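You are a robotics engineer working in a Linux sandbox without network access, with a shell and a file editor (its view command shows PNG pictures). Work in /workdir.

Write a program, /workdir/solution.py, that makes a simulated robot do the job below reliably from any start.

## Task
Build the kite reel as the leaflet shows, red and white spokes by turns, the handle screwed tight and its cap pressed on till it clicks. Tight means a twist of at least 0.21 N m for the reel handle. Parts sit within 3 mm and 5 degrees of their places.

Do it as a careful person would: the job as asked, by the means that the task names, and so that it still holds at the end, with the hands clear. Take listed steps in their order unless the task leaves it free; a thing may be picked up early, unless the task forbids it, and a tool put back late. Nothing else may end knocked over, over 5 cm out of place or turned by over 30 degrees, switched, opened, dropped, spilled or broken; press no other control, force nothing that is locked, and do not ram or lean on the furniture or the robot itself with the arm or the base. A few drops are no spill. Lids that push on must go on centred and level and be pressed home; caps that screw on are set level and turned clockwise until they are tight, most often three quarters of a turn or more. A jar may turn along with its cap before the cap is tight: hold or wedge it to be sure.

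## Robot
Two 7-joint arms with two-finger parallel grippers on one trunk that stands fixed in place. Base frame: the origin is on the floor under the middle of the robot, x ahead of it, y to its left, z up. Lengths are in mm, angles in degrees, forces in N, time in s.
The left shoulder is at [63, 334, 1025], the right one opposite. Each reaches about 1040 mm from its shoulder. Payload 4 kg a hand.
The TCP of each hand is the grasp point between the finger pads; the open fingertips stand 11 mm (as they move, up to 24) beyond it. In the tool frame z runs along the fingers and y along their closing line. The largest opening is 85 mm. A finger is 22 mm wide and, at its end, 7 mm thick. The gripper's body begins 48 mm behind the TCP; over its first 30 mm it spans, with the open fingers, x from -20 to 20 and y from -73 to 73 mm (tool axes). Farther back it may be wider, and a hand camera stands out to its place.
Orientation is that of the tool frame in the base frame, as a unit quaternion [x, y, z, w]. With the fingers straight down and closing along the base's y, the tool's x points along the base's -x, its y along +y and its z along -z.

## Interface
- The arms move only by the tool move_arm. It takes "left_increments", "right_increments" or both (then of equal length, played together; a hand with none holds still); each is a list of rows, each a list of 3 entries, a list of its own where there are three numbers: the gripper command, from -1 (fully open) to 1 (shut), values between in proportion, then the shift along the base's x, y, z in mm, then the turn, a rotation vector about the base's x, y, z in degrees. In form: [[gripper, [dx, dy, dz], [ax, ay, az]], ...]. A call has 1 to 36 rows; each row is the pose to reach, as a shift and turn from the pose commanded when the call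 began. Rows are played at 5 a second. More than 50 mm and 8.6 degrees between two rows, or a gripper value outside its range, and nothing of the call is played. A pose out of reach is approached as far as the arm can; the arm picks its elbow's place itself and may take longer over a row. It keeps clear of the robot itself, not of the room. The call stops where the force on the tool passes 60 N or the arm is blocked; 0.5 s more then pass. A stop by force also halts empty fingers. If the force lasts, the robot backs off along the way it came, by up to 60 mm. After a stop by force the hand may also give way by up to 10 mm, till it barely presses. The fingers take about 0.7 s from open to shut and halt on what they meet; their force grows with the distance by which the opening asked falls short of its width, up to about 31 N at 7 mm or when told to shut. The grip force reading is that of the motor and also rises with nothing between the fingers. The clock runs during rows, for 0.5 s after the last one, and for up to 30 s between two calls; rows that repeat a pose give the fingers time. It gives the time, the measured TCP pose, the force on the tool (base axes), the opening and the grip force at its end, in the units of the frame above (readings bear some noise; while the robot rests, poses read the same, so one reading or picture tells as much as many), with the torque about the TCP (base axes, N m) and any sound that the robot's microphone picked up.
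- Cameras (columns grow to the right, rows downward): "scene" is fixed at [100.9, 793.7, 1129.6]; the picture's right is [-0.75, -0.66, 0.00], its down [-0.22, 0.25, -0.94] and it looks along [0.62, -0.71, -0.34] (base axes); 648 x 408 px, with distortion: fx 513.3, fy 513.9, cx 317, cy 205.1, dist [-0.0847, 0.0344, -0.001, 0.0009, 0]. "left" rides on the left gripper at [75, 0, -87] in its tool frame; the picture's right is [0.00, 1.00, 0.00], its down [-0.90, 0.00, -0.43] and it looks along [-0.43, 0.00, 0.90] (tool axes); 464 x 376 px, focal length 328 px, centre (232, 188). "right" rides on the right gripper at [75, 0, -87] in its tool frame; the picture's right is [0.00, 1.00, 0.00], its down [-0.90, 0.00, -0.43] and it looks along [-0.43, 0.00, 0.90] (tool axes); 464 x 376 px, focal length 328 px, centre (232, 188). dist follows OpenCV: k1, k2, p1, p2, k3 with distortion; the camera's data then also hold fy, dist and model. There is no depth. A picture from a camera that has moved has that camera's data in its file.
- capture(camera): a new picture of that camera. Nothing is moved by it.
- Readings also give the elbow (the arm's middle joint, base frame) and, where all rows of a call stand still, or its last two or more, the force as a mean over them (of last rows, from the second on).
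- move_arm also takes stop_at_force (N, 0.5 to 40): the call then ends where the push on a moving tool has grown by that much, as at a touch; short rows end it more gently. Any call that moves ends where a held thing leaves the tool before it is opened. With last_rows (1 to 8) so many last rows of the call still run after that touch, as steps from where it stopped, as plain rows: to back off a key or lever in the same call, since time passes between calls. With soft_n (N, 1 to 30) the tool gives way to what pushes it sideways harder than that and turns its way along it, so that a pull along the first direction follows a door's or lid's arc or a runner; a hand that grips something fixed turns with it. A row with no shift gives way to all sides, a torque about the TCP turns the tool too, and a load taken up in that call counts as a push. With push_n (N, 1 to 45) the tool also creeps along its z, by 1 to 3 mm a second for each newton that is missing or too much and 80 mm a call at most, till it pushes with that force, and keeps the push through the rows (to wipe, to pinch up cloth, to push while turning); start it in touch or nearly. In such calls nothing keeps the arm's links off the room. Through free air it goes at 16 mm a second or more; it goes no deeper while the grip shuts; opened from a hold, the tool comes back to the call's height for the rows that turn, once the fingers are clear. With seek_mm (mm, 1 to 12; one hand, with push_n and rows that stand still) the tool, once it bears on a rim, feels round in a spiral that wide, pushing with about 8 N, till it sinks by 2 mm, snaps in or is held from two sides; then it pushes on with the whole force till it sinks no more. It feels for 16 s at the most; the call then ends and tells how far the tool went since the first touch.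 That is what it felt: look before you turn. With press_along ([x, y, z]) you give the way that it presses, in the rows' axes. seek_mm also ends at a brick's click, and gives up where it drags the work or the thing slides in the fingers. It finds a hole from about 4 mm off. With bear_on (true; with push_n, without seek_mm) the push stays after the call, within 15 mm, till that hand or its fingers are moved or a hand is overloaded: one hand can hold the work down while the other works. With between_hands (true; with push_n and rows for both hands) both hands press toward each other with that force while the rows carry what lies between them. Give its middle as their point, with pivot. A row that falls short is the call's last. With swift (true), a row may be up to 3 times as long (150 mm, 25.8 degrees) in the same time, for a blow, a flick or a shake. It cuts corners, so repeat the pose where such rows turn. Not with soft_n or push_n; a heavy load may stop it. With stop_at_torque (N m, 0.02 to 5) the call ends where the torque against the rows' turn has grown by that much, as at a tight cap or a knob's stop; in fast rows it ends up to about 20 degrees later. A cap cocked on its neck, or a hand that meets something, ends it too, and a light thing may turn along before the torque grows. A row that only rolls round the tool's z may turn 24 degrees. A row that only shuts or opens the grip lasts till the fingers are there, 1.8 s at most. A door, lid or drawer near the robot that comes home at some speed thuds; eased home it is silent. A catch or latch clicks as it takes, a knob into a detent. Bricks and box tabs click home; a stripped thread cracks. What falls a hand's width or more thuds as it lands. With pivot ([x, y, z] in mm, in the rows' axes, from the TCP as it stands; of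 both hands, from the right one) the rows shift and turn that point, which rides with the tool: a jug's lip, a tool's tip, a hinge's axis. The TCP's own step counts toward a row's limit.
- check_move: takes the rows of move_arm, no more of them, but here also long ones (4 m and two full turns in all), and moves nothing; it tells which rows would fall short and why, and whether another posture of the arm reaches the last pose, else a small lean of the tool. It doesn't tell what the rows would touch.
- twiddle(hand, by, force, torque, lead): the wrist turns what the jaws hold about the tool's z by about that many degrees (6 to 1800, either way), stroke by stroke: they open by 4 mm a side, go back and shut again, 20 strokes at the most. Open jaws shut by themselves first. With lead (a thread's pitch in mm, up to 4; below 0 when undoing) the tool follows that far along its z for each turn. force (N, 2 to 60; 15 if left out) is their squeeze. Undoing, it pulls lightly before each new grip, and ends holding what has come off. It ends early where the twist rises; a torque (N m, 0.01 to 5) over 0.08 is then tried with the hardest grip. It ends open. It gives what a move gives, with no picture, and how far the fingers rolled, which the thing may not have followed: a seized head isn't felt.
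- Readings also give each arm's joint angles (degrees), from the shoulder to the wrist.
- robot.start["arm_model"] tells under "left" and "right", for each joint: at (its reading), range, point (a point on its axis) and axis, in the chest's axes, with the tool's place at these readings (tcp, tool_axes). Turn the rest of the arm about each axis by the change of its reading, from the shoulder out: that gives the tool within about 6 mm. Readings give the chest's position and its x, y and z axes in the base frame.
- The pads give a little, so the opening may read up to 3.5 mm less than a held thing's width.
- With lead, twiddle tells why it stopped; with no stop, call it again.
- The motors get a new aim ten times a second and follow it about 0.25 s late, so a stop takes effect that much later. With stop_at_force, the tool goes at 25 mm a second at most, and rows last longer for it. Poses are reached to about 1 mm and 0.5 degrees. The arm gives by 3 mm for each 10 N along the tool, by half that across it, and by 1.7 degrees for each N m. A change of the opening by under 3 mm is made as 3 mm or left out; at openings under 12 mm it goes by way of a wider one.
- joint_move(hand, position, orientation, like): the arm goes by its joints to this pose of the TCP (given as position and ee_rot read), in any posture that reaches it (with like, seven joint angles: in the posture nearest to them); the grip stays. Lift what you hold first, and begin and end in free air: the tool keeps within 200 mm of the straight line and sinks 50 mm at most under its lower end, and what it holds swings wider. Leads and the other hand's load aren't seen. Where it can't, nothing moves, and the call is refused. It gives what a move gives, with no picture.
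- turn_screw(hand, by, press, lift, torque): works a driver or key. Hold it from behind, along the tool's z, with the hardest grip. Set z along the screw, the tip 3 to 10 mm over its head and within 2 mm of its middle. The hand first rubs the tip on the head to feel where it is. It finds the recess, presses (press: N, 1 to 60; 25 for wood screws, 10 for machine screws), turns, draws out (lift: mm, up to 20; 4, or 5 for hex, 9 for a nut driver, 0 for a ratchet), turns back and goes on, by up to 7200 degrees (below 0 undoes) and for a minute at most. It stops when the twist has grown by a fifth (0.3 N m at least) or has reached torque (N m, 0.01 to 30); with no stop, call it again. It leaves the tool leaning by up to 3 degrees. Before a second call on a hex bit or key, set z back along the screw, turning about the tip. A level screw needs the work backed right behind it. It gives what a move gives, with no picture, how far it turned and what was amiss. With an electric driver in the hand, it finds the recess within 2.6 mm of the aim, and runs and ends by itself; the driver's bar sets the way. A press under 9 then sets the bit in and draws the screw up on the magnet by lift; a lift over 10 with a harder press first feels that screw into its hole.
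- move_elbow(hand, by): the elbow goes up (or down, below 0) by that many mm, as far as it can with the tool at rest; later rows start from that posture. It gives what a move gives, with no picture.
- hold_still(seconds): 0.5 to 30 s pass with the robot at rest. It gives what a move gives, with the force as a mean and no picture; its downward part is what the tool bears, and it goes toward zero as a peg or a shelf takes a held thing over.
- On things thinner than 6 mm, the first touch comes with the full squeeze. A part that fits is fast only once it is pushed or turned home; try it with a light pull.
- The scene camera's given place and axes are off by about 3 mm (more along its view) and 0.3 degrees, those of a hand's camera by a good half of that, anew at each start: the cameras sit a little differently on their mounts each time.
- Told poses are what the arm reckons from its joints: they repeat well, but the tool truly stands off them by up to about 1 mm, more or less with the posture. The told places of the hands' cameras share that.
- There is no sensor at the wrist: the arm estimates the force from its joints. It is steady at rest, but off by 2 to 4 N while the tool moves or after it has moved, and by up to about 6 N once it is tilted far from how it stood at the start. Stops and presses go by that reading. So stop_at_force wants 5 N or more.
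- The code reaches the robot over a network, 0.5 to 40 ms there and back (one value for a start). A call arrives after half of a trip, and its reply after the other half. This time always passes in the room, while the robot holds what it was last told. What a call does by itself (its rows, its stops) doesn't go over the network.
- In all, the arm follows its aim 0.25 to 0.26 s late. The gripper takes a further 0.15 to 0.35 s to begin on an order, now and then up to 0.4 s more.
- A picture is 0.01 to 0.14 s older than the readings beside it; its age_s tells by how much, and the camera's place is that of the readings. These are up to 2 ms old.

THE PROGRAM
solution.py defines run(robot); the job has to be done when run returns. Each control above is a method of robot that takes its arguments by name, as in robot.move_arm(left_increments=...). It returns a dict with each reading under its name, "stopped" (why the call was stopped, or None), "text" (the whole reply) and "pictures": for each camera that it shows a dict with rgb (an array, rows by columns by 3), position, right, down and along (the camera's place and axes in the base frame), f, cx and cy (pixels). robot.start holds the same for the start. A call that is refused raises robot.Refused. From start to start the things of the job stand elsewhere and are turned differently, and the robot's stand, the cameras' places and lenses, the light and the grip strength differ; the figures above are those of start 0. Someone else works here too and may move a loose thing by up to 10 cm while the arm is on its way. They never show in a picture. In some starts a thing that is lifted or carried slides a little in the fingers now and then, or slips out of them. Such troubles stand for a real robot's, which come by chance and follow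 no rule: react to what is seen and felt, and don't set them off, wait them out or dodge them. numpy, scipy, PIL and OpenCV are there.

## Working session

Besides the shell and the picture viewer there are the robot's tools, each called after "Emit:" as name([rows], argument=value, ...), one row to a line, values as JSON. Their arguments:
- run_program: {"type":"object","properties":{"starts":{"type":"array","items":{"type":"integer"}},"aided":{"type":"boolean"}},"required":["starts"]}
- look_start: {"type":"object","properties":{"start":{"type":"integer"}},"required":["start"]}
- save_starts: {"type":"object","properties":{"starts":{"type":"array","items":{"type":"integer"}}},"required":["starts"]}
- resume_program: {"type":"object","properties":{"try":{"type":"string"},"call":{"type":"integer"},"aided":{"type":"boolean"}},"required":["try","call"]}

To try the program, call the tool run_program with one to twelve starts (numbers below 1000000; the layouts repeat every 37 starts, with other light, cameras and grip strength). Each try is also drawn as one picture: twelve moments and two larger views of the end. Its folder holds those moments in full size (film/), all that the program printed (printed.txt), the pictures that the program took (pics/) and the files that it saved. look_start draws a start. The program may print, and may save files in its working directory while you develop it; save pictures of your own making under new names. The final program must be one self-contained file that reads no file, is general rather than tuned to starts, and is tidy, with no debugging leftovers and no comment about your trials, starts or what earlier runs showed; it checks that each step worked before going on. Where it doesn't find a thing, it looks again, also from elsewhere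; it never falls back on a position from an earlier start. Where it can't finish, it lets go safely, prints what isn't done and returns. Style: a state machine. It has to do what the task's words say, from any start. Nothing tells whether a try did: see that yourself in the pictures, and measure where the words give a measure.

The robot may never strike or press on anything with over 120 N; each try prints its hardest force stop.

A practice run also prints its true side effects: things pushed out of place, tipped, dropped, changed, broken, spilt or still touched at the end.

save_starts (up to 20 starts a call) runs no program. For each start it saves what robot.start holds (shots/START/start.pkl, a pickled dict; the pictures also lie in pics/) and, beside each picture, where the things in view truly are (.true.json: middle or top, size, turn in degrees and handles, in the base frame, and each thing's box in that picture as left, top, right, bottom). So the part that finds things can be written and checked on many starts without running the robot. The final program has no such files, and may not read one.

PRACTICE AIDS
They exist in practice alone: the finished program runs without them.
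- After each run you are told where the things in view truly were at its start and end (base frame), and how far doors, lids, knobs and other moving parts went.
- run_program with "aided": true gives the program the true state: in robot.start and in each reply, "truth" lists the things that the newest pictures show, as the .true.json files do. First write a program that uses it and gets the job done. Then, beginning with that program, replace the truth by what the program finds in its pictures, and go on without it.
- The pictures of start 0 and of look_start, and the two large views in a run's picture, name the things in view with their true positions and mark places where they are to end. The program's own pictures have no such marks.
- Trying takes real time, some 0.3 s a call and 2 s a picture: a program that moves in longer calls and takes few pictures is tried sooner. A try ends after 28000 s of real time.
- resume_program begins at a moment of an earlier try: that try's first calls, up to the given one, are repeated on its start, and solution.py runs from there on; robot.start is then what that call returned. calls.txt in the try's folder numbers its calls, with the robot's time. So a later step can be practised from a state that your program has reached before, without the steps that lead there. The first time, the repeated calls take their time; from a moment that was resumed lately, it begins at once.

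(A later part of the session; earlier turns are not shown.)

Emit:
run_program(starts=[165,169,171,172,174,175,177,179,180,182,184,153], aided=true)

```text
start 165: the program ran to its end; ended at 905 s after 523 calls; force stops 0; side effects: none; picture: runs/035_start165/film.png
truly, at the start (base frame, mm): reel disc with axle middle [638.0, 120.0, 813.0], turned -90.0 degrees; reel hub middle [719.0, 411.0, 776.0], turned -154.0 degrees; drilled reel disc middle [633.0, -85.0, 757.0], turned -73.0 degrees; ball bearing middle [543.0, 388.0, 748.0], turned -117.0 degrees; brass collar middle [610.0, 389.0, 750.0], turned -180.0 degrees; red spoke middle [653.0, 495.0, 787.0], turned -90.0 degrees; white spoke middle [653.0, 447.0, 787.0], turned -90.0 degrees; red spoke middle [653.0, 303.0, 787.0], turned -90.0 degrees; white spoke middle [653.0, 399.0, 787.0], turned -90.0 degrees; red spoke middle [653.0, 351.0, 787.0], turned -90.0 degrees; white spoke middle [653.0, 255.0, 787.0], turned -90.0 degrees; reel handle middle [671.0, -250.0, 760.0], turned -1.0 degrees; handle cap middle [608.0, -289.0, 752.0], turned -78.0 degrees; reel parts board middle [688.0, 120.0, 745.0], turned -90.0 degrees
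truly, at the end (base frame, mm): reel disc with axle middle [635.0, 110.0, 813.0], turned 126.0 degrees; reel hub middle [635.0, 111.0, 791.0], turned 49.0 degrees; drilled reel disc middle [635.0, 111.0, 837.0], turned -174.0 degrees; ball bearing middle [635.0, 111.0, 851.0], turned 83.0 degrees; brass collar middle [635.0, 111.0, 862.0], turned 20.0 degrees; red spoke middle [660.0, 167.0, 791.0], turned -72.0 degrees; white spoke middle [599.0, 161.0, 791.0], turned -173.0 degrees; red spoke middle [573.0, 104.0, 791.0], turned 156.0 degrees; white spoke middle [696.0, 117.0, 791.0], turned 66.0 degrees; red spoke middle [671.0, 60.0, 791.0], turned 36.0 degrees; white spoke middle [609.0, 54.0, 791.0], turned 126.0 degrees; reel handle middle [635.0, 110.0, 917.0], turned 112.0 degrees; handle cap middle [635.0, 110.0, 966.0], turned -60.0 degrees
truly, parts that move: meter cupboard door turns from 0 (shut) to 105 (open) degrees: 0 at the start, 0 to 0 on the way, 0 at the end
INJ red spoke; red spoke slipped out of left hand; INJ white spoke; white spoke slipped out of left hand; INJ cap; cap slipped out of right hand; kite reel is built; end #523 t=905 real=1944

start 169: the program ran to its end; ended at 935 s after 533 calls; force stops 0; side effects: none; picture: runs/035_start169/film.png
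truly, at the start (base frame, mm): reel disc with axle middle [643.0, 163.0, 813.0], turned -91.0 degrees; reel hub middle [732.0, 489.0, 776.0], turned 110.0 degrees; drilled reel disc middle [635.0, -42.0, 757.0], turned -74.0 degrees; ball bearing middle [566.0, 413.0, 748.0], turned -41.0 degrees; brass collar middle [554.0, 467.0, 750.0], turned 76.0 degrees; red spoke middle [662.0, 537.0, 787.0], turned -91.0 degrees; white spoke middle [661.0, 489.0, 787.0], turned -91.0 degrees; red spoke middle [660.0, 345.0, 787.0], turned -91.0 degrees; white spoke middle [661.0, 441.0, 787.0], turned -91.0 degrees; red spoke middle [660.0, 393.0, 787.0], turned -91.0 degrees; white spoke middle [659.0, 297.0, 787.0], turned -91.0 degrees; reel handle middle [598.0, -253.0, 760.0], turned -170.0 degrees; handle cap middle [543.0, -193.0, 752.0], turned -96.0 degrees; reel parts board middle [693.0, 162.0, 745.0], turned -91.0 degrees
truly, at the end (base frame, mm): reel disc with axle middle [651.0, 171.0, 813.0], turned 116.0 degrees; reel hub middle [651.0, 170.0, 791.0], turned -82.0 degrees; drilled reel disc middle [651.0, 171.0, 837.0], turned 176.0 degrees; ball bearing middle [651.0, 170.0, 851.0], turned -179.0 degrees; brass collar middle [651.0, 170.0, 862.0], turned -109.0 degrees; red spoke middle [685.0, 222.0, 791.0], turned 163.0 degrees; white spoke middle [624.0, 226.0, 791.0], turned 56.0 degrees; red spoke middle [589.0, 175.0, 791.0], turned 56.0 degrees; white spoke middle [713.0, 167.0, 791.0], turned 57.0 degrees; red spoke middle [678.0, 115.0, 791.0], turned 27.0 degrees; white spoke middle [617.0, 119.0, 791.0], turned 133.0 degrees; reel handle middle [651.0, 171.0, 917.0], turned -62.0 degrees; handle cap middle [651.0, 171.0, 966.0], turned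 -68.0 degrees
truly, parts that move: meter cupboard door turns from 0 (shut) to 105 (open) degrees: 0 at the start, 0 to 0 on the way, 0 at the end
INJ red spoke; red spoke slipped out of left hand; INJ white spoke; white spoke slipped out of left hand; INJ drilled disc; drilled disc slipped out of left hand; kite reel is built; end #533 t=935 real=2025

start 171: the program ran to its end; ended at 717 s after 417 calls; force stops 0; side effects: none; picture: runs/035_start171/film.png
truly, at the start (base frame, mm): reel disc with axle middle [651.0, 222.0, 813.0], turned -14.0 degrees; reel hub middle [611.0, 541.0, 776.0], turned 34.0 degrees; drilled reel disc middle [673.0, 3.0, 757.0], turned 90.0 degrees; ball bearing middle [532.0, 463.0, 748.0], turned -130.0 degrees; brass collar middle [568.0, 535.0, 750.0], turned -90.0 degrees; red spoke middle [653.0, 595.0, 787.0], turned -90.0 degrees; white spoke middle [653.0, 547.0, 787.0], turned -90.0 degrees; red spoke middle [653.0, 403.0, 787.0], turned -90.0 degrees; white spoke middle [653.0, 499.0, 787.0], turned -90.0 degrees; red spoke middle [653.0, 451.0, 787.0], turned -90.0 degrees; white spoke middle [653.0, 355.0, 787.0], turned -90.0 degrees; reel handle middle [632.0, -226.0, 750.0], turned -88.0 degrees; handle cap middle [553.0, -158.0, 752.0], turned -157.0 degrees; reel parts board middle [688.0, 220.0, 745.0], turned -90.0 degrees
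truly, at the end (base frame, mm): reel disc with axle middle [651.0, 215.0, 813.0], turned -168.0 degrees; reel hub middle [652.0, 215.0, 791.0], turned -123.0 degrees; drilled reel disc middle [651.0, 215.0, 837.0], turned -48.0 degrees; ball bearing middle [651.0, 215.0, 851.0], turned 45.0 degrees; brass collar middle [651.0, 215.0, 862.0], turned 87.0 degrees; red spoke middle [670.0, 274.0, 791.0], turned 72.0 degrees; white spoke middle [609.0, 261.0, 791.0], turned 73.0 degrees; red spoke middle [591.0, 201.0, 791.0], turned 58.0 degrees; white spoke middle [712.0, 229.0, 791.0], turned 58.0 degrees; red spoke middle [693.0, 169.0, 791.0], turned 43.0 degrees; white spoke middle [633.0, 156.0, 791.0], turned 118.0 degrees; reel handle middle [651.0, 215.0, 917.0], turned -58.0 degrees; handle cap middle [651.0, 215.0, 966.0], turned -130.0 degrees
kite reel is built; end #417 t=717 real=1632

start 172: the program ran to its end; ended at 1243 s after 693 calls; force stops 0; side effects: none; picture: runs/035_start172/film.png
truly, at the start (base frame, mm): reel disc with axle middle [636.0, 63.0, 813.0], turned -90.0 degrees; reel hub middle [564.0, 204.0, 776.0], turned 119.0 degrees; drilled reel disc middle [631.0, -142.0, 757.0], turned -73.0 degrees; ball bearing middle [532.0, 311.0, 748.0], turned 44.0 degrees; brass collar middle [609.0, 351.0, 750.0], turned -72.0 degrees; red spoke middle [652.0, 438.0, 787.0], turned -90.0 degrees; white spoke middle [652.0, 390.0, 787.0], turned -90.0 degrees; red spoke middle [652.0, 246.0, 787.0], turned -90.0 degrees; white spoke middle [652.0, 342.0, 787.0], turned -90.0 degrees; red spoke middle [652.0, 294.0, 787.0], turned -90.0 degrees; white spoke middle [652.0, 198.0, 787.0], turned -90.0 degrees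; reel handle middle [737.0, -308.0, 760.0], turned -101.0 degrees; handle cap middle [538.0, -332.0, 752.0], turned -145.0 degrees; reel parts board middle [686.0, 63.0, 745.0], turned -90.0 degrees
truly, at the end (base frame, mm): reel disc with axle middle [707.0, 21.0, 813.0], turned -90.0 degrees; reel hub middle [707.0, 22.0, 791.0], turned 104.0 degrees; drilled reel disc middle [630.0, -143.0, 757.0], turned -73.0 degrees; ball bearing middle [532.0, 311.0, 748.0], turned 44.0 degrees; brass collar middle [609.0, 351.0, 750.0], turned -72.0 degrees; red spoke middle [654.0, 52.0, 791.0], turned 59.0 degrees; white spoke middle [707.0, -41.0, 791.0], turned -159.0 degrees; red spoke middle [761.0, -9.0, 791.0], turned 153.0 degrees; white spoke middle [602.0, 55.0, 761.0], turned -57.0 degrees; red spoke middle [654.0, -10.0, 791.0], turned -60.0 degrees; white spoke middle [761.0, 53.0, 791.0], turned -90.0 degrees; handle cap middle [538.0, -332.0, 752.0], turned -145.0 degrees
INJ red spoke; red spoke slipped out of left hand; red spoke was not where it had been seen; red spoke stays 2.9 mm too high; INJ white spoke; white spoke slipped out of left hand; white spoke stays 8.7 mm too high; reel is not to be seen; left arm did not get to [657.  56. 848.]  x2; white spoke does not sit in its place; right arm did not get to [ 565.  -40. 1020.]  x9; red spoke 1, red spoke 2, red spoke 3, white s; end #693 t=1244 real=2370

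start 174: the program ran to its end; ended at 1334 s after 502 calls; force stops 0; side effects: none; picture: runs/035_start174/film.png
truly, at the start (base frame, mm): reel disc with axle middle [638.0, 70.0, 813.0], turned -90.0 degrees; reel hub middle [742.0, 379.0, 776.0], turned 25.0 degrees; drilled reel disc middle [591.0, -168.0, 757.0], turned -91.0 degrees; ball bearing middle [561.0, 298.0, 748.0], turned 100.0 degrees; brass collar middle [538.0, 357.0, 750.0], turned -56.0 degrees; red spoke middle [653.0, 445.0, 787.0], turned -90.0 degrees; white spoke middle [653.0, 397.0, 787.0], turned -90.0 degrees; red spoke middle [653.0, 253.0, 787.0], turned -90.0 degrees; white spoke middle [653.0, 349.0, 787.0], turned -90.0 degrees; red spoke middle [653.0, 301.0, 787.0], turned -90.0 degrees; white spoke middle [653.0, 205.0, 787.0], turned -90.0 degrees; reel handle middle [649.0, -304.0, 760.0], turned -123.0 degrees; handle cap middle [570.0, -357.0, 752.0], turned 168.0 degrees; reel parts board middle [688.0, 70.0, 745.0], turned -90.0 degrees
truly, at the end (base frame, mm): reel disc with axle middle [638.0, 69.0, 813.0], turned -90.0 degrees; reel hub middle [639.0, 68.0, 791.0], turned -3.0 degrees; drilled reel disc middle [591.0, -168.0, 757.0], turned -91.0 degrees; ball bearing middle [561.0, 298.0, 748.0], turned 100.0 degrees; brass collar middle [538.0, 357.0, 750.0], turned -56.0 degrees; red spoke middle [585.0, 38.0, 791.0], turned -150.0 degrees; white spoke middle [653.0, 397.0, 787.0], turned -90.0 degrees; red spoke middle [692.0, 37.0, 791.0], turned -75.0 degrees; white spoke middle [653.0, 349.0, 787.0], turned -90.0 degrees; red spoke middle [639.0, 131.0, 791.0], turned -173.0 degrees; white spoke middle [1016.0, 318.0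, 744.0], turned 18.0 degrees; reel handle middle [634.0, -295.0, 760.0], turned 150.0 degrees; handle cap middle [570.0, -357.0, 752.0], turned 168.0 degrees
truly, parts that move: meter cupboard door turns from 0 (shut) to 105 (open) degrees: 0 at the start, 0 to 0 on the way, 0 at the end
INJ red spoke; red spoke slipped out of left hand; INJ white spoke; white spoke slipped out of left hand; white spoke was not where it had been seen x11; white spoke 1, white spoke 2, white spoke 3, a; end #502 t=1334 real=2661

start 175: the program ran to its end; ended at 1107 s after 454 calls; force stops 0; side effects: reel spoke3 on the floor; picture: runs/035_start175/film.png
truly, at the start (base frame, mm): reel disc with axle middle [636.0, 114.0, 813.0], turned -89.0 degrees; reel hub middle [574.0, 238.0, 776.0], turned -144.0 degrees; drilled reel disc middle [634.0, -91.0, 757.0], turned -72.0 degrees; ball bearing middle [571.0, 349.0, 748.0], turned -159.0 degrees; brass collar middle [565.0, 405.0, 750.0], turned 173.0 degrees; red spoke middle [645.0, 489.0, 787.0], turned -89.0 degrees; white spoke middle [646.0, 441.0, 787.0], turned -89.0 degrees; red spoke middle [648.0, 297.0, 787.0], turned -89.0 degrees; white spoke middle [646.0, 393.0, 787.0], turned -89.0 degrees; red spoke middle [647.0, 345.0, 787.0], turned -89.0 degrees; white spoke middle [649.0, 249.0, 787.0], turned -89.0 degrees; reel handle middle [605.0, -309.0, 760.0], turned -145.0 degrees; handle cap middle [587.0, -249.0, 752.0], turned -92.0 degrees; reel parts board middle [686.0, 115.0, 745.0], turned -89.0 degrees
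truly, at the end (base frame, mm): reel disc with axle middle [655.0, 137.0, 813.0], turned -91.0 degrees; reel hub middle [655.0, 137.0, 791.0], turned -150.0 degrees; drilled reel disc middle [634.0, -91.0, 757.0], turned -72.0 degrees; ball bearing middle [571.0, 349.0, 748.0], turned -159.0 degrees; brass collar middle [565.0, 405.0, 750.0], turned 173.0 degrees; red spoke middle [601.0, 106.0, 791.0], turned -151.0 degrees; white spoke middle [646.0, 441.0, 787.0], turned -89.0 degrees; red spoke middle [708.0, 104.0, 791.0], turned -61.0 degrees; white spoke middle [316.0, 231.0, 9.0], turned -14.0 degrees; red spoke middle [656.0, 199.0, 791.0], turned 179.0 degrees; white spoke middle [710.0, 166.0, 791.0], turned -61.0 degrees; reel handle middle [602.0, -312.0, 760.0], turned -134.0 degrees; handle cap middle [587.0, -249.0, 752.0], turned -92.0 degrees
truly, parts that move: meter cupboard door turns from 0 (shut) to 105 (open) degrees: 0 at the start, 0 to 0 on the way, 0 at the end
reel has been moved; INJ white spoke; white spoke slipped out of left hand; white spoke was not where it had been seen x2; arm was blocked (hand on other arm); commanded; white spoke was not where it had been seen x4; arm was blocked (hand on other arm); commanded x2; white spoke was not where it had been seen x2; white spoke 2, white spoke 3, all spokes check; end #454 t=1107 real=2182

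start 177: the program ran to its end; ended at 679 s after 316 calls; force stops 0; side effects: reel spoke3 on the floor; picture: runs/035_start177/film.png
truly, at the start (base frame, mm): reel disc with axle middle [638.0, 120.0, 813.0], turned -90.0 degrees; reel hub middle [722.0, 341.0, 776.0], turned 114.0 degrees; drilled reel disc middle [633.0, -85.0, 757.0], turned -73.0 degrees; ball bearing middle [609.0, 385.0, 748.0], turned -30.0 degrees; brass collar middle [551.0, 379.0, 750.0], turned 1.0 degrees; red spoke middle [653.0, 495.0, 787.0], turned -90.0 degrees; white spoke middle [653.0, 447.0, 787.0], turned -90.0 degrees; red spoke middle [653.0, 303.0, 787.0], turned -90.0 degrees; white spoke middle [653.0, 399.0, 787.0], turned -90.0 degrees; red spoke middle [653.0, 351.0, 787.0], turned -90.0 degrees; white spoke middle [653.0, 255.0, 787.0], turned -90.0 degrees; reel handle middle [650.0, -351.0, 751.0], turned -62.0 degrees; handle cap middle [527.0, -275.0, 752.0], turned 77.0 degrees; reel parts board middle [688.0, 120.0, 745.0], turned -90.0 degrees
truly, at the end (base frame, mm): reel disc with axle middle [638.0, 118.0, 813.0], turned -90.0 degrees; reel hub middle [638.0, 118.0, 791.0], turned 99.0 degrees; drilled reel disc middle [633.0, -85.0, 757.0], turned -73.0 degrees; ball bearing middle [609.0, 385.0, 748.0], turned -30.0 degrees; red spoke middle [584.0, 87.0, 791.0], turned -151.0 degrees; white spoke middle [653.0, 447.0, 787.0], turned -90.0 degrees; red spoke middle [691.0, 87.0, 791.0], turned -60.0 degrees; white spoke middle [268.0, 331.0, 9.0], turned -3.0 degrees; red spoke middle [639.0, 180.0, 791.0], turned 180.0 degrees; white spoke middle [692.0, 149.0, 791.0], turned -91.0 degrees; reel handle middle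 [650.0, -351.0, 751.0], turned -62.0 degrees; handle cap middle [527.0, -275.0, 752.0], turned 77.0 degrees
INJ white spoke; white spoke slipped out of left hand; white spoke was not where it had been seen x2; right arm did not get to [ 565.  -40. 1020.]  x9; white spoke 2, white spoke 3, all spokes check; end #316 t=679 real=1330

start 179: the program ran to its end; ended at 435 s after 249 calls; force stops 0; side effects: none; picture: runs/035_start179/film.png
truly, at the start (base frame, mm): reel disc with axle middle [637.0, 121.0, 813.0], turned -92.0 degrees; reel hub middle [526.0, 320.0, 776.0], turned 15.0 degrees; drilled reel disc middle [571.0, -106.0, 757.0], turned -50.0 degrees; ball bearing middle [605.0, 363.0, 748.0], turned -34.0 degrees; brass collar middle [558.0, 430.0, 750.0], turned 132.0 degrees; red spoke middle [664.0, 496.0, 787.0], turned -92.0 degrees; white spoke middle [662.0, 448.0, 787.0], turned -92.0 degrees; red spoke middle [658.0, 304.0, 787.0], turned -92.0 degrees; white spoke middle [661.0, 400.0, 787.0], turned -92.0 degrees; red spoke middle [659.0, 352.0, 787.0], turned -92.0 degrees; white spoke middle [656.0, 256.0, 787.0], turned -92.0 degrees; reel handle middle [635.0, -274.0, 760.0], turned -168.0 degrees; handle cap middle [527.0, -288.0, 752.0], turned -134.0 degrees; reel parts board middle [687.0, 120.0, 745.0], turned -92.0 degrees
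truly, at the end (base frame, mm): reel disc with axle middle [635.0, 120.0, 813.0], turned -92.0 degrees; reel hub middle [634.0, 119.0, 791.0], turned -138.0 degrees; drilled reel disc middle [571.0, -106.0, 757.0], turned -50.0 degrees; ball bearing middle [605.0, 363.0, 748.0], turned -34.0 degrees; brass collar middle [558.0, 430.0, 750.0], turned 132.0 degrees; red spoke middle [633.0, 57.0, 791.0], turned 179.0 degrees; white spoke middle [662.0, 448.0, 787.0], turned -92.0 degrees; red spoke middle [689.0, 149.0, 791.0], turned -62.0 degrees; white spoke middle [661.0, 400.0, 787.0], turned -92.0 degrees; red spoke middle [582.0, 152.0, 791.0], turned -153.0 degrees; white spoke middle [667.0, 227.0, 753.0], turned 116.0 degrees; reel handle middle [631.0, -258.0, 760.0], turned 103.0 degrees; handle cap middle [527.0, -288.0, 752.0], turned -134.0 degrees
INJ hub; hub slipped out of left hand; INJ white spoke; white spoke slipped out of left hand; no way to take white spoke x6; white spoke 1, white spoke 2, white spoke 3, a; end #249 t=435 real=886

start 180: the program ran to its end; ended at 1748 s after 947 calls; force stops 0; side effects: none; picture: runs/035_start180/film.png
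truly, at the start (base frame, mm): reel disc with axle middle [638.0, 120.0, 813.0], turned -90.0 degrees; reel hub middle [738.0, 293.0, 776.0], turned 44.0 degrees; drilled reel disc middle [633.0, -85.0, 757.0], turned -73.0 degrees; ball bearing middle [542.0, 357.0, 748.0], turned -4.0 degrees; brass collar middle [594.0, 405.0, 750.0], turned -54.0 degrees; red spoke middle [653.0, 495.0, 787.0], turned -90.0 degrees; white spoke middle [653.0, 447.0, 787.0], turned -90.0 degrees; red spoke middle [653.0, 303.0, 787.0], turned -90.0 degrees; white spoke middle [653.0, 399.0, 787.0], turned -90.0 degrees; red spoke middle [653.0, 351.0, 787.0], turned -90.0 degrees; white spoke middle [653.0, 255.0, 787.0], turned -90.0 degrees; reel handle middle [624.0, -231.0, 760.0], turned -157.0 degrees; handle cap middle [553.0, -306.0, 752.0], turned 175.0 degrees
truly, at the end (base frame, mm): reel disc with axle middle [652.0, 137.0, 813.0], turned 115.0 degrees; reel hub middle [652.0, 137.0, 791.0], turned 60.0 degrees; drilled reel disc middle [652.0, 137.0, 837.0], turned 175.0 degrees; ball bearing middle [652.0, 137.0, 851.0], turned -172.0 degrees; brass collar middle [652.0, 137.0, 862.0], turned 120.0 degrees; white spoke middle [714.0, 132.0, 791.0], turned 56.0 degrees; red spoke middle [679.0, 81.0, 791.0], turned 26.0 degrees; white spoke middle [617.0, 86.0, 791.0], turned 116.0 degrees; reel handle middle [652.0, 137.0, 917.0], turned 48.0 degrees; handle cap middle [563.0, 11.0, 752.0], turned -119.0 degrees
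tays 10.8 mm too high; cap stays 10.6 mm too high x2; cap does not go home; cap stays 8.1 mm too high; cap stays 7.8 mm too high; cap stays 7.6 mm too high; cap does not go home; cap stays 7.4 mm too high; left arm did not get to [ 651.  138. 1006.] ; cap stays 10.8 mm too high; cap stays 10.4 mm too high; cap stays 10.5 mm too high; cap does not go home; cap stays 10.4 mm too high; cap stays 10.3 mm too high; cap stays 10.2 mm too high; cap does not go home; cap stays 10.4 mm too high; cap stays 10.1 mm too high x2; cap does not go home; cap set on, cap pressed home; end #947 t=1748 real=4908

start 182: the program ran to its end; ended at 796 s after 466 calls; force stops 0; side effects: none; picture: runs/035_start182/film.png
truly, at the start (base frame, mm): reel disc with axle middle [638.0, 120.0, 813.0], turned -90.0 degrees; reel hub middle [531.0, 333.0, 776.0], turned -95.0 degrees; drilled reel disc middle [709.0, -82.0, 757.0], turned 166.0 degrees; ball bearing middle [581.0, 364.0, 748.0], turned -176.0 degrees; brass collar middle [547.0, 432.0, 750.0], turned -168.0 degrees; red spoke middle [653.0, 495.0, 787.0], turned -90.0 degrees; white spoke middle [653.0, 447.0, 787.0], turned -90.0 degrees; red spoke middle [653.0, 303.0, 787.0], turned -90.0 degrees; white spoke middle [653.0, 399.0, 787.0], turned -90.0 degrees; red spoke middle [653.0, 351.0, 787.0], turned -90.0 degrees; white spoke middle [653.0, 255.0, 787.0], turned -90.0 degrees; reel handle middle [617.0, -244.0, 760.0], turned -144.0 degrees; handle cap middle [534.0, -251.0, 752.0], turned -71.0 degrees
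truly, at the end (base frame, mm): reel disc with axle middle [643.0, 115.0, 813.0], turned 117.0 degrees; reel hub middle [643.0, 115.0, 791.0], turned 97.0 degrees; drilled reel disc middle [642.0, 115.0, 837.0], turned -2.0 degrees; ball bearing middle [642.0, 116.0, 851.0], turned 14.0 degrees; brass collar middle [642.0, 115.0, 862.0], turned 23.0 degrees; red spoke middle [676.0, 167.0, 791.0], turned 57.0 degrees; white spoke middle [614.0, 170.0, 791.0], turned 57.0 degrees; red spoke middle [581.0, 118.0, 791.0], turned 148.0 degrees; white spoke middle [705.0, 112.0, 791.0], turned 58.0 degrees; red spoke middle [671.0, 60.0, 791.0], turned 27.0 degrees; white spoke middle [609.0, 63.0, 791.0], turned 119.0 degrees; reel handle middle [643.0, 115.0, 917.0], turned 45.0 degrees; handle cap middle [643.0, 115.0, 966.0], turned -32.0 degrees
INJ white spoke; white spoke slipped out of left hand; INJ brass collar; brass collar slipped out of left hand; INJ cap; cap slipped out of left hand; kite reel is built; end #466 t=796 real=1742

start 184: the program ran to its end; ended at 517 s after 252 calls; force stops 0; side effects: reel hub on the floor; picture: runs/035_start184/film.png
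truly, at the start (base frame, mm): reel disc with axle middle [638.0, 120.0, 813.0], turned -90.0 degrees; reel hub middle [531.0, 281.0, 776.0], turned 0.0 degrees; drilled reel disc middle [685.0, -129.0, 757.0], turned 92.0 degrees; ball bearing middle [553.0, 336.0, 748.0], turned 17.0 degrees; brass collar middle [598.0, 380.0, 750.0], turned 82.0 degrees; red spoke middle [653.0, 495.0, 787.0], turned -90.0 degrees; white spoke middle [653.0, 447.0, 787.0], turned -90.0 degrees; red spoke middle [653.0, 303.0, 787.0], turned -90.0 degrees; white spoke middle [653.0, 399.0, 787.0], turned -90.0 degrees; red spoke middle [653.0, 351.0, 787.0], turned -90.0 degrees; white spoke middle [653.0, 255.0, 787.0], turned -90.0 degrees; reel handle middle [682.0, -278.0, 760.0], turned 158.0 degrees; handle cap middle [613.0, -279.0, 752.0], turned -123.0 degrees
truly, at the end (base frame, mm): reel disc with axle middle [638.0, 120.0, 813.0], turned -90.0 degrees; reel hub middle [375.0, 50.0, 15.0], turned 42.0 degrees; drilled reel disc middle [685.0, -129.0, 757.0], turned 92.0 degrees; ball bearing middle [553.0, 336.0, 748.0], turned 17.0 degrees; brass collar middle [598.0, 380.0, 750.0], turned 82.0 degrees; red spoke middle [653.0, 495.0, 787.0], turned -90.0 degrees; white spoke middle [653.0, 447.0, 787.0], turned -90.0 degrees; red spoke middle [653.0, 303.0, 787.0], turned -90.0 degrees; white spoke middle [653.0, 399.0, 787.0], turned -90.0 degrees; red spoke middle [653.0, 351.0, 787.0], turned -90.0 degrees; white spoke middle [653.0, 255.0, 787.0], turned -90.0 degrees; reel handle middle [689.0, -261.0, 760.0], turned 67.0 degrees; handle cap middle [613.0, -279.0, 752.0], turned -123.0 degrees
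hub slipped out of left hand; INJ hub; hub slipped out of left hand; hub was not where it had been seen; fingers met something above hub; no way to take hub; hub was not where it had been seen x3; hub is not between fingers; hub was not where it had been seen x2; hub, red spoke 1, red spoke 2, red spoke 3, wh; end #252 t=517 real=934

start 153: the program ran to its end; ended at 1125 s after 659 calls; force stops 0; side effects: none; picture: runs/035_start153/film.png
truly, at the start (base frame, mm): reel disc with axle middle [645.0, 113.0, 813.0], turned -89.0 degrees; reel hub middle [726.0, 386.0, 776.0], turned 53.0 degrees; drilled reel disc middle [613.0, -88.0, 757.0], turned -173.0 degrees; ball bearing middle [530.0, 389.0, 748.0], turned 76.0 degrees; brass collar middle [606.0, 427.0, 750.0], turned 148.0 degrees; red spoke middle [654.0, 488.0, 787.0], turned -89.0 degrees; white spoke middle [654.0, 440.0, 787.0], turned -89.0 degrees; red spoke middle [657.0, 296.0, 787.0], turned -89.0 degrees; white spoke middle [655.0, 392.0, 787.0], turned -89.0 degrees; red spoke middle [656.0, 344.0, 787.0], turned -89.0 degrees; white spoke middle [657.0, 249.0, 787.0], turned -89.0 degrees; reel handle middle [750.0, -261.0, 760.0], turned -179.0 degrees; handle cap middle [620.0, -328.0, 749.0], turned -145.0 degrees; reel parts board middle [695.0, 114.0, 745.0], turned -89.0 degrees
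truly, at the end (base frame, mm): drilled reel disc middle [642.0, 113.0, 837.0], turned 69.0 degrees; ball bearing middle [642.0, 113.0, 851.0], turned -74.0 degrees; red spoke middle [664.0, 171.0, 791.0], turned 70.0 degrees; white spoke middle [603.0, 161.0, 791.0], turned 70.0 degrees; red spoke middle [581.0, 103.0, 791.0], turned -5.0 degrees; white spoke middle [703.0, 123.0, 791.0], turned 159.0 degrees; red spoke middle [682.0, 65.0, 791.0], turned 39.0 degrees; white spoke middle [620.0, 55.0, 791.0], turned 129.0 degrees; reel handle middle [642.0, 113.0, 917.0], turned -41.0 degrees; handle cap middle [642.0, 113.0, 966.0], turned -165.0 degrees
hub slipped out of left hand x2; INJ red spoke; red spoke slipped out of left hand; INJ red spoke; red spoke slipped out of left hand; red spoke was not where it had been seen; white spoke is not between fingers; INJ drilled disc; drilled disc slipped out of left hand; INJ handle; handle slipped out of left hand; INJ cap; cap slipped out of right hand; kite reel is built; end #659 t=1125 real=2332
```

```bash
cd /workdir; f(){ echo "##### $1"; grep -n -A$2 "INJECTED\|left the tool" runs/035_start$1/log.txt | cut -c1-190 | tail -n +$3 | head -$4; }; f 174 14 1 60; f 175 30 1 40; f 177 16 1 24
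```

```text
##### 174
22:   INJECTED drop of red spoke at [637.8, 132.1, 853.3] row 12
23:      #94 the held thing left the tool
24-red spoke 2: the red spoke slipped out of the left hand
25-== red spoke 2 #95 t=175 real=431
26-   #97 follow_reel True 0.85 [637.8  70.3 744.6] -30.6 err[-0.2  0.3  0.1] lean 0.0/0 spin -0.6
27-   #97 seat_miss red spoke 0.02 inf
28-   #99 follow_reel True 0.86 [637.5  70.2 744.5] -30.6 err[-0.5  0.2 -0. ] lean 0.0/0 spin -0.6
29-   #99 seat_miss red spoke 0.02 inf
30-   #104 spot red spoke err[ 0.5 -0.2 -0.1] lean 90.0/90
31-   #109 study red spoke err[ 0.2  0.2 -0.1] lean 90.0/90
32-   #116 pick left red spoke at [565.1 224.4 771.1] tilt 28 J7 11 gap 17.9 hold [56.1  0.  50.3] err[ 0.2 -1.  -0.1] lean 90.0/90
33-   #119 measure_hold judge 0.63 -> 0.63 turn 0.0 hold [56.1  0.  50.3] err[-0.6  0.1 -1.1] lean 0.3/1
34-   #124 put_down [552.5 184.3 816. ] [561.6 199.8 744. ]
35-   #132 pick left red spoke at [562.  199.5 820.5] tilt 0 J7 -33 gap 17.6 hold [-0.3  0.  77.3] err[-0.5  0.6 -1.6] lean 0.1/0
36-   #134 measure_hold judge 0.46 -> 0.46 turn 0.0 hold [-0.3  0.  77.3] err[-0.6  0.6 -0.9] lean 0.1/1
37-   #134 follow_reel True 0.84 [637.9  69.8 744.3] -31.1 err[-0.1 -0.2 -0.2] lean 0.0/0 spin -1.1
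--
50:   INJECTED drop of white spoke at [679.5, 134.5, 852.9] row 3
51:      #176 the held thing left the tool
52-white spoke 1: the white spoke slipped out of the left hand
53-== white spoke 1 #177 t=294 real=634
54-   #182 spot white spoke err[ -60.3 -393.1   -8.2] lean 39.3/0
55-   #190 spot white spoke lost
56-white spoke 1: the white spoke was not where it had been seen
57-== white spoke 1 #191 t=349 real=729
58-   #196 spot white spoke lost
59-   #215 spot white spoke err[-190.3 -563.4   -1.3] lean 23.5/0
60-   #220 spot white spoke lost
61-white spoke 1: the white spoke was not where it had been seen
62-== white spoke 1 #221 t=455 real=961
63-   #226 spot white spoke lost
64-   #245 spot white spoke err[-189.3 -564.1   -1.6] lean 23.4/0
65-   #250 spot white spoke lost
##### 175
61:   INJECTED drop of white spoke at [610.1, 205.9, 852.7] row 9
62-      #186 ['heard: thud, thud']
63:      #186 the held thing left the tool
64-white spoke 2: the white spoke slipped out of the left hand
65-== white spoke 2 #187 t=304 real=650
66-   #192 spot white spoke err[ -34.6 -145.1  -38.1] lean 90.0/0
67-   #197 spot white spoke err[ 7.3 20.2 -5.2] lean 19.3/0
68-   #197 study white spoke err[ 7.3 20.2 -5.2] lean 19.3/0
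69-   #201 follow white spoke 0.14 err[ 7.3 20.2 -5.2] lean 19.3/0
70-   #201 spot white spoke lost
71-white spoke 2: the white spoke was not where it had been seen
72-== white spoke 2 #203 t=358 real=768
73-   #209 spot white spoke err[-122.3 -160.8  -38.1] lean 90.0/0
74-   #214 spot white spoke lost
75-white spoke 2: the white spoke was not where it had been seen
76-== white spoke 2 #215 t=395 real=844
77-   #220 spot white spoke lost
78-      #229 stopped in row 8 (right hand): the arm was blocked (hand on the other arm); the commanded pose is now the measured one
79-      #229 at [ 517.1 -195.1 1026.3] goal [ 443.3 -504.2 1034.6] ang 17.1 [-62.5  20.8 -66.3  99.2  30.9  59.8  -9.7] [ 24.1  15.7   0.   90.   -0.   74.2 -24.1]
80-white spoke 2: the right arm did not get to [ 443. -504. 1035.] stopped in row 8 (right hand): the arm was blocked (hand on the other arm); the commanded pose is now the measured one
81-== white spoke 2 #230 t=432 real=925
82-   #236 spot white spoke lost
83-   #254 spot white spoke lost
84-   #272 spot white spoke err[-62.8 -98.8  -1.7] lean 22.2/0
85-   #277 spot white spoke err[-224.1  -52.   -35.4] lean 103.2/0
86-   #277 study white spoke err[-224.1  -52.   -35.4] lean 103.2/0
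87-   #281 follow white spoke 0.05 err[-224.1  -52.   -35.4] lean 76.8/0
88-   #281 spot white spoke lost
89-white spoke 2: the white spoke was not where it had been seen
90-== white spoke 2 #283 t=596 real=1229
91-   #290 spot white spoke err[-393.7 -150.9  -21.2] lean 48.2/0
92-   #295 spot white spoke lost
93-white spoke 2: the white spoke was not where it had been seen
##### 177
46:   INJECTED drop of white spoke at [626.9, 301.9, 845.3] row 4
47-      #153 ['heard: thud']
48:      #153 the held thing left the tool
49-white spoke 2: the white spoke slipped out of the left hand
50-== white spoke 2 #154 t=258 real=573
51-   #159 spot white spoke err[  6.7 -31.9   4. ] lean 47.5/0
52-   #164 spot white spoke lost
53-white spoke 2: the white spoke was not where it had been seen
54-== white spoke 2 #165 t=298 real=653
55-   #170 spot white spoke err[-0.6 -5.   0.6] lean 6.7/0
56-   #178 follow white spoke 0.00 err[ 0.6 -0.8 -4.7] lean 0.0/0
57-   #178 spot white spoke lost
58-white spoke 2: the white spoke was not where it had been seen
59-== white spoke 2 #180 t=353 real=767
60-   #185 spot white spoke lost
61-      #192 at [ 565.1  -56.4 1020.2] goal [ 565.  -40. 1020.] ang 0.3 [-75.2  34.3 -65.5  88.1  27.9  53.4   8.3] [-38.4  25.3   0.   84.2 -19.4  52.1  47.9]
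62-white spoke 2: the right arm did not get to [ 565.  -40. 1020.] 
63-== white spoke 2 #193 t=383 real=830
64-   #200 spot white spoke lost
```

```bash
cd /workdir && f(){ echo "##### $1"; grep -n -A$2 "INJECTED\|left the tool" runs/035_start$1/log.txt | cut -c1-190 | tail -n +$3 | head -$4; }; f 179 10 1 30; f 184 40 1 60; echo; echo "#### 172"; awk '/INJECTED drop of white/{p=1} p' runs/035_start172/log.txt | cut -c1-200 | head -90
```

```text
##### 179
8:   INJECTED drop of hub at [618.9, 154.0, 966.7] row 8
9:      #59 the held thing left the tool
10-hub: the hub slipped out of the left hand
11-== hub #60 t=117 real=285
12-   #65 spot hub err[ 0.5 -0.9  0.6] lean 90.0/90
13-   #70 study hub err[ 1.  -0.9  0.6] lean 90.0/90
14-   #77 pick left hub at [548.2 251.  773.7] tilt 28 J7 14 gap 29.6 hold [47.8  0.  41. ] err[ 0.7 -0.7  0.5] lean 90.0/90
15-   #80 measure_hold judge 0.47 -> 0.47 turn 0.0 hold [47.8  0.  41. ] err[-0.8 -0.7 -0.3] lean 0.4/1
16-   #85 put_down [546.8 241.3 804.9] [553.6 253.6 744. ]
17-   #92 study hub err[ 0.2 -1.3  0.6] lean 0.0/0
18-   #99 pick left hub at [554.5 254.1 813.5] tilt 0 J7 -27 gap 31.7 hold [ 0.5  0.  69.2] err[1.2 0.  0.9] lean 0.1/0
19-   #101 measure_hold judge 0.49 -> 0.49 turn 0.0 hold [ 0.5  0.  69.2] err[1.3 0.  0.1] lean 0.1/0
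--
48:   INJECTED drop of white spoke at [637.4, 179.2, 855.5] row 7
49:      #176 the held thing left the tool
50-white spoke 1: the white spoke slipped out of the left hand
51-== white spoke 1 #178 t=298 real=640
52-   #180 follow_reel True 0.81 [634.7 118.8 744.2] -91.6 err[-0.3 -1.2 -0.3] lean 0.0/0 spin 0.4
53-   #180 seat_miss white spoke 0.00 inf
54-   #182 follow_reel True 0.92 [634.6 119.1 744.4] -91.6 err[-0.4 -0.9 -0.1] lean 0.0/0 spin 0.4
55-   #182 seat_miss white spoke 0.02 inf
56-   #187 spot white spoke err[-1.  -1.1 -0.1] lean 90.0/90
57-   #192 study white spoke err[-0.5 -1.5 -0.1] lean 90.0/90
58-white spoke 1: no way to take the white spoke
59-== white spoke 1 #193 t=327 real=695
##### 184
8:      #57 stopped in row 7 (left hand): the held thing left the tool; the commanded pose is now the measured one
9-hub: the hub slipped out of the left hand
10-== hub #58 t=115 real=265
11-   #63 spot hub err[0.9 0.5 0.7] lean 0.0/0
12-   #63 study hub err[0.9 0.5 0.7] lean 0.0/0
13-   #70 pick left hub at [563.4 233.8 813.9] tilt 0 J7 -26 gap 29.7 hold [ 0.1  0.  69.2] err[0.6 0.5 1.3] lean 0.3/0
14:   INJECTED drop of hub at [605.9, 168.3, 934.2] row 2
15-      #72 ['heard: thud']
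16:      #72 the held thing left the tool
17-hub: the hub slipped out of the left hand
18-== hub #73 t=138 real=316
19-   #78 spot hub lost
20-   #96 spot hub err[274.8 421.9 764.8] lean 6.3/90
21-   #101 spot hub err[202.5 617.  744.6] lean 94.6/90
22-   #101 study hub err[202.5 617.  744.6] lean 94.6/90
23-   #104 follow hub 0.06 err[202.5 617.  744.6] lean 85.4/90
24-   #104 spot hub err[261.6 650.1 735.6] lean 90.0/90
25-hub: the hub was not where it had been seen
26-== hub #105 t=203 real=440
27-   #110 study hub err[262.6 651.2 726.8] lean 90.9/90
28-   #113 follow hub 0.44 err[264.8 654.6 719.8] lean 92.1/90
29-hub: the fingers met something above the hub
30-== hub #117 t=221 real=463
31-   #122 study hub err[262.1 654.4 719.9] lean 87.8/90
32-hub: no way to take the hub
33-== hub #123 t=230 real=474
34-   #128 spot hub lost
35-   #147 spot hub err[275.2 422.2 763.1] lean 6.5/90
36-   #152 spot hub err[202.6 616.9 744.5] lean 94.5/90
37-   #152 study hub err[202.6 616.9 744.5] lean 94.5/90
38-   #155 follow hub 0.07 err[202.6 616.9 744.5] lean 85.5/90
39-   #155 spot hub err[261.  534.8 744. ] lean 86.3/90
40-hub: the hub was not where it had been seen
41-== hub #156 t=298 real=569
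42-   #161 spot hub lost
43-hub: the hub was not where it had been seen
44-== hub #162 t=317 real=605
45-   #167 spot hub lost
46-   #186 spot hub err[275.4 423.4 761. ] lean 6.3/90
47-   #191 spot hub err[202.6 617.2 744.5] lean 94.6/90
48-   #191 study hub err[202.6 617.2 744.5] lean 94.6/90
49-   #194 follow hub 0.06 err[202.6 617.2 744.5] lean 85.4/90
50-   #194 spot hub err[262.5 650.3 735.5] lean 83.8/90
51-hub: the hub was not where it had been seen
52-== hub #195 t=385 real=716
53-   #200 study hub err[262.7 651.3 726.6] lean 91.1/90
54-   #203 follow hub 0.45 err[265.6 654.9 719.9] lean 94.8/90
55-   #206 follow hub 0.48 err[265.1 655.2 718.9] lean 95.9/90
56-hub: the hub is not between the fingers

#### 172
   INJECTED drop of white spoke at [687.5, 29.9, 903.4] row 0
      #199 the held thing left the tool
white spoke 2: the white spoke slipped out of the left hand
== white spoke 2 #200 t=354 real=739
   #205 spot white spoke err[-0.8 -0.9 -0.1] lean 90.0/90
   #213 study white spoke err[-0.4 -0.7 -0.1] lean 90.0/90
   #220 pick right white spoke at [719.9 -58.6 768.8] tilt 0 J7 15 gap 17.7 hold [-63.6   0.   15.9] err[-0.4  0.2 -0.1] lean 90.0/90
      #221 right hand would fall short: row 28, 29 (row 28: joint 7 at its end (1 is at the shoulder); short by 3.0 mm and 35.0 degrees; another posture of the arm reaches the last pose)
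      #223 joint_move
   #225 measure_hold judge 0.49 -> 0.49 turn 0.0 hold [-63.6   0.   15.9] err[ 0.7 -0.3 -0.5] lean 90.2/90
   #229 put_down [527.7 204.6 768.7] [591.2 204.4 752.9]
      #230 right hand would fall short: row 22 (row 22: joint 6, 7 at its end (1 is at the shoulder); short by 9.0 mm and 144.0 degrees; another posture of the arm reaches the last pose)
      #232 joint_move
   #238 study white spoke err[ 0.5 -0.5 -0.1] lean 90.0/90
   #245 pick left white spoke at [577.4 205.  771.2] tilt 28 J7 -16 gap 17.2 hold [-57.    0.   50.7] err[-2.4 -0.2 -0. ] lean 90.0/91
   #249 measure_hold judge 0.53 -> 0.53 turn 0.0 hold [-57.    0.   50.7] err[-0.3 -0.4 -2.4] lean 0.1/179
   #253 put_down [557.8 220.  815.7] [549.  204.4 744. ]
   #262 follow white spoke 0.48 err[-0.1 -0.3  0.2] lean 0.0/180
   #266 pick left white spoke at [549.1 204.1 820.9] tilt 0 J7 -5 gap 17.9 hold [-0.3  0.  77.1] err[ 0.1 -0.8  0.1] lean 0.1/180
   #268 measure_hold judge 0.29 -> 0.29 turn 0.0 hold [-0.3  0.  77.1] err[ 0.  -0.7 -0.6] lean 0.1/180
   #268 follow_reel True 0.88 [633.4  61.5 744. ] 149.8 err[-0.6 -0.5 -0.5] lean 0.0/0 spin -0.2
   #270 measure_hold judge 0.26 -> 0.41 turn 3.1 hold [ 2.3  0.3 77.5] err[-0.1 -0.6 -1.1] lean 3.5/177
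   #270 follow_reel True 0.61 [633.5  62.2 743.9] -29.9 err[-0.5  0.2 -0.6] lean 0.0/0 spin 0.1
   #272 measure_hold judge 0.34 -> 0.34 turn 0.0 hold [ 2.3  0.3 77.5] err[-0.8 -0.5 -1.3] lean 0.4/179
   #272 follow_reel True 0.86 [632.4  62.1 744. ] 149.9 err[-0.6 -0.9 -0.5] lean 0.0/0 spin -0.1
the white spoke stays 8.7 mm too high
   #279 measure_hold judge 0.15 -> 0.19 turn 0.7 hold [ 5.9 -0.  71.4] err[ 2.7 -1.8  4.7] lean 0.5/180
   #279 follow_reel False 0.02 [632.4  62.1 744. ] 149.9 err[-76.6  42.1  -0.5] lean 0.0/0 spin -0.1
   #279 follow_reel False 0.08 [727.4 -20.4 744. ] 149.9 err[ 18.4 -40.4  -0.5] lean 0.0/0 spin -0.1
   #279 follow_reel False 0.04 [747.4 -25.4 744. ] 149.9 err[ 38.4 -45.4  -0.5] lean 0.0/0 spin -0.1
white spoke 2: the reel is not to be seen
   #287 follow_reel True 0.90 [709.3  19.1 743.6] -30.2 err[ 0.3 -0.9 -0.9] lean 0.0/0 spin -0.2
== white spoke 2 #287 t=528 real=1068
   #293 measure_hold judge 0.31 -> 0.66 turn 0.8 hold [ 1.8  0.1 76.6] err[-0.8  0.4 -1. ] lean 0.8/179
   #293 follow_reel True 0.73 [708.6  19.1 744.6] -30.5 err[-0.4 -0.9  0.1] lean 0.0/0 spin -0.5
   #297 insert depth -1.1 F [0.1 1.  1. ]
   #300 follow_reel True 0.76 [708.8  19.  744.1] -30.5 err[-0.2 -1.  -0.4] lean 0.0/0 spin -0.5
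   #300 seat_miss white spoke 0.64 -0.6
== white spoke 3 #300 t=553 real=1121
   #308 pick left white spoke at [650.4 389.3 821.2] tilt 12 J7 2 gap 17.9 hold [-14.    0.   75.7] err[ 0.5 -0.6 -0.5] lean 0.2/1
   #312 measure_hold judge 0.47 -> 0.47 turn 0.0 hold [-14.    0.   75.7] err[-0.1 -0.9  0.2] lean 0.2/0
   #312 follow_reel True 0.48 [709.4  19.  744.4] -155.5 err[ 0.4 -1.  -0.1] lean 0.0/0 spin -5.5
      #313 at [660.9  52.5 863.6] goal [657.   55.7 848.3] ang 1.6 [ 18.9  48.4 -12.1  69.4  13.   49.9 -12.8] [25.2 49.5  0.  68.3  1.3 50.2 -5.3]
white spoke 3: the left arm did not get to [657.  56. 848.] 
== white spoke 3 #313 t=580 real=1179
      #314 at [652.8  58.9 832.1] goal [657.   55.7 848.3] ang 1.6 [ 19.4  50.9 -11.5  69.7  13.4  50.  -12.8] [25.2 49.5  0.  68.3  1.3 50.2 -5.5]
white spoke 3: the left arm did not get to [657.  56. 848.] 
== white spoke 3 #314 t=582 real=1188
   #316 measure_hold judge 0.09 -> 0.23 turn 1.1 hold [-5.1  0.6 64.7] err[-12.6   4.  -24.3] lean 1.1/39
   #316 follow_reel True 0.60 [706.1  20.  744.3] -30.1 err[ 0.1 -1.  -0.2] lean 0.0/0 spin -0.1
   #318 measure_hold judge 0.12 -> 0.18 turn 1.1 hold [-5.1  1.5 64.5] err[-12.3  -3.5 -24.1] lean 0.8/38
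   #318 follow_reel True 0.69 [706.6  20.  744.1] 150.0 err[ 0.6 -1.  -0.4] lean 0.0/0 spin -0.0
   #321 measure_hold judge 0.07 -> 0.17 turn 1.0 hold [-1.8  2.6 57.5] err[ -3.3   8.9 -16.6] lean 1.4/37
   #321 follow_reel True 0.59 [706.1  20.5 744.4] 149.8 err[ 0.1 -0.5 -0.1] lean 0.0/0 spin -0.2
   #325 insert depth -1.6 F [1.8 0.4 0.3]
   #328 follow_reel True 0.70 [706.5  20.  744.3] 149.9 err[ 0.5 -1.  -0.2] lean 0.0/0 spin -0.1
   #328 seat_miss white spoke 0.07 inf
   #330 follow_reel True 0.88 [706.8  20.2 744.2] 149.9 err[ 0.8 -0.8 -0.3] lean 0.0/0 spin -0.1
   #330 seat_miss white spoke 0.13 inf
white spoke 3: the white spoke does not sit in its place
== white spoke 3 #330 t=609 real=1251
   #332 follow_reel True 0.73 [706.6  20.  744. ] 149.8 err[ 0.6 -1.  -0.5] lean 0.0/0 spin -0.2
   #332 seat_miss white spoke 0.07 inf
   #334 follow_reel True 0.87 [706.9  20.1 744.2] 149.9 err[ 0.9 -0.9 -0.3] lean 0.0/0 spin -0.1
   #334 seat_miss white spoke 0.14 inf
   #339 spot white spoke err[ 0.2 -1.7  0.1] lean 90.0/90
   #344 study white spoke err[ 0.1 -1.8  0.1] lean 90.0/90
   #352 pick left white spoke at [695.5 104.3 810. ] tilt 28 J7 35 gap 17.7 hold [55.  -0.  49.7] err[ 0.8 -1.2  0.4] lean 89.8/90
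   #355 measure_hold judge 0.25 -> 0.53 turn 0.4 hold [53.5  0.7 50.8] err[ 0.2  0.9 -0. ] lean 0.3/180
   #359 put_down [575.5  92.  815.2] [584.6 108.2 744. ]
   #367 pick left white spoke at [582.5 107.4 821.1] tilt 12 J7 2 gap 17.7 hold [-13.2   0.   75.7] err[-0.1 -0.8 -0.5] lean 0.3/179
   #369 measure_hold judge 0.31 -> 0.31 turn 0.0 hold [-13.2   0.   75.7] err[ 0.8 -0.8  0.2] lean 0.3/180
   #369 follow_reel True 0.77 [706.2  20.2 744. ] -30.1 err[ 0.2 -0.8 -0.5] lean 0.0/0 spin -0.1
   #371 measure_hold judge 0.54 -> 0.54 turn 0.0 hold [-13.2   0.   75.7] err[ 0.3 -0.8  0. ] lean 0.4/180
   #371 follow_reel True 0.49 [706.9  20.9 743.9] -30.3 err[ 0.9 -0.1 -0.6] lean 0.0/0 spin -0.3
   #379 insert depth 0.5 F [2.7 1.4 3.4]
   #382 follow_reel True 0.72 [707.   20.8 744.3] -29.9 err[ 0.  -0.2 -0.2] lean 0.0/0 spin 0.1
   #382 seat_miss white spoke 0.84 1.0
== all spokes checked #382 t=693 real=1429
   #384 follow_reel True 0.72 [707.1  20.9 744.3] -29.9 err[ 0.1 -0.1 -0.2] lean 0.0/0 spin 0.1
   #384 seat_miss red spoke 0.03 inf
   #386 follow_reel True 0.78 [707.   20.7 744.1] -29.9 err[ 0.  -0.3 -0.4] lean 0.0/0 spin 0.1
   #386 seat_miss red spoke 0.02 inf
   #388 follow_reel True 0.92 [707.3  20.8 744.4] -29.8 err[ 0.3 -0.2 -0.1] lean 0.0/0 spin 0.2
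   #388 seat_miss red spoke 0.02 inf
== red spoke 1 #388 t=699 real=1438
   #390 follow_reel True 0.81 [707.   20.6 744.1] -29.9 err[ 0.  -0.4 -0.4] lean 0.0/0 spin 0.1
   #390 seat_miss red spoke 0.04 inf
   #392 follow_reel True 0.96 [707.4  20.9 744.2] -29.9 err[ 0.4 -0.1 -0.3] lean 0.0/0 spin 0.1
   #392 seat_miss red spoke 0.02 inf
```

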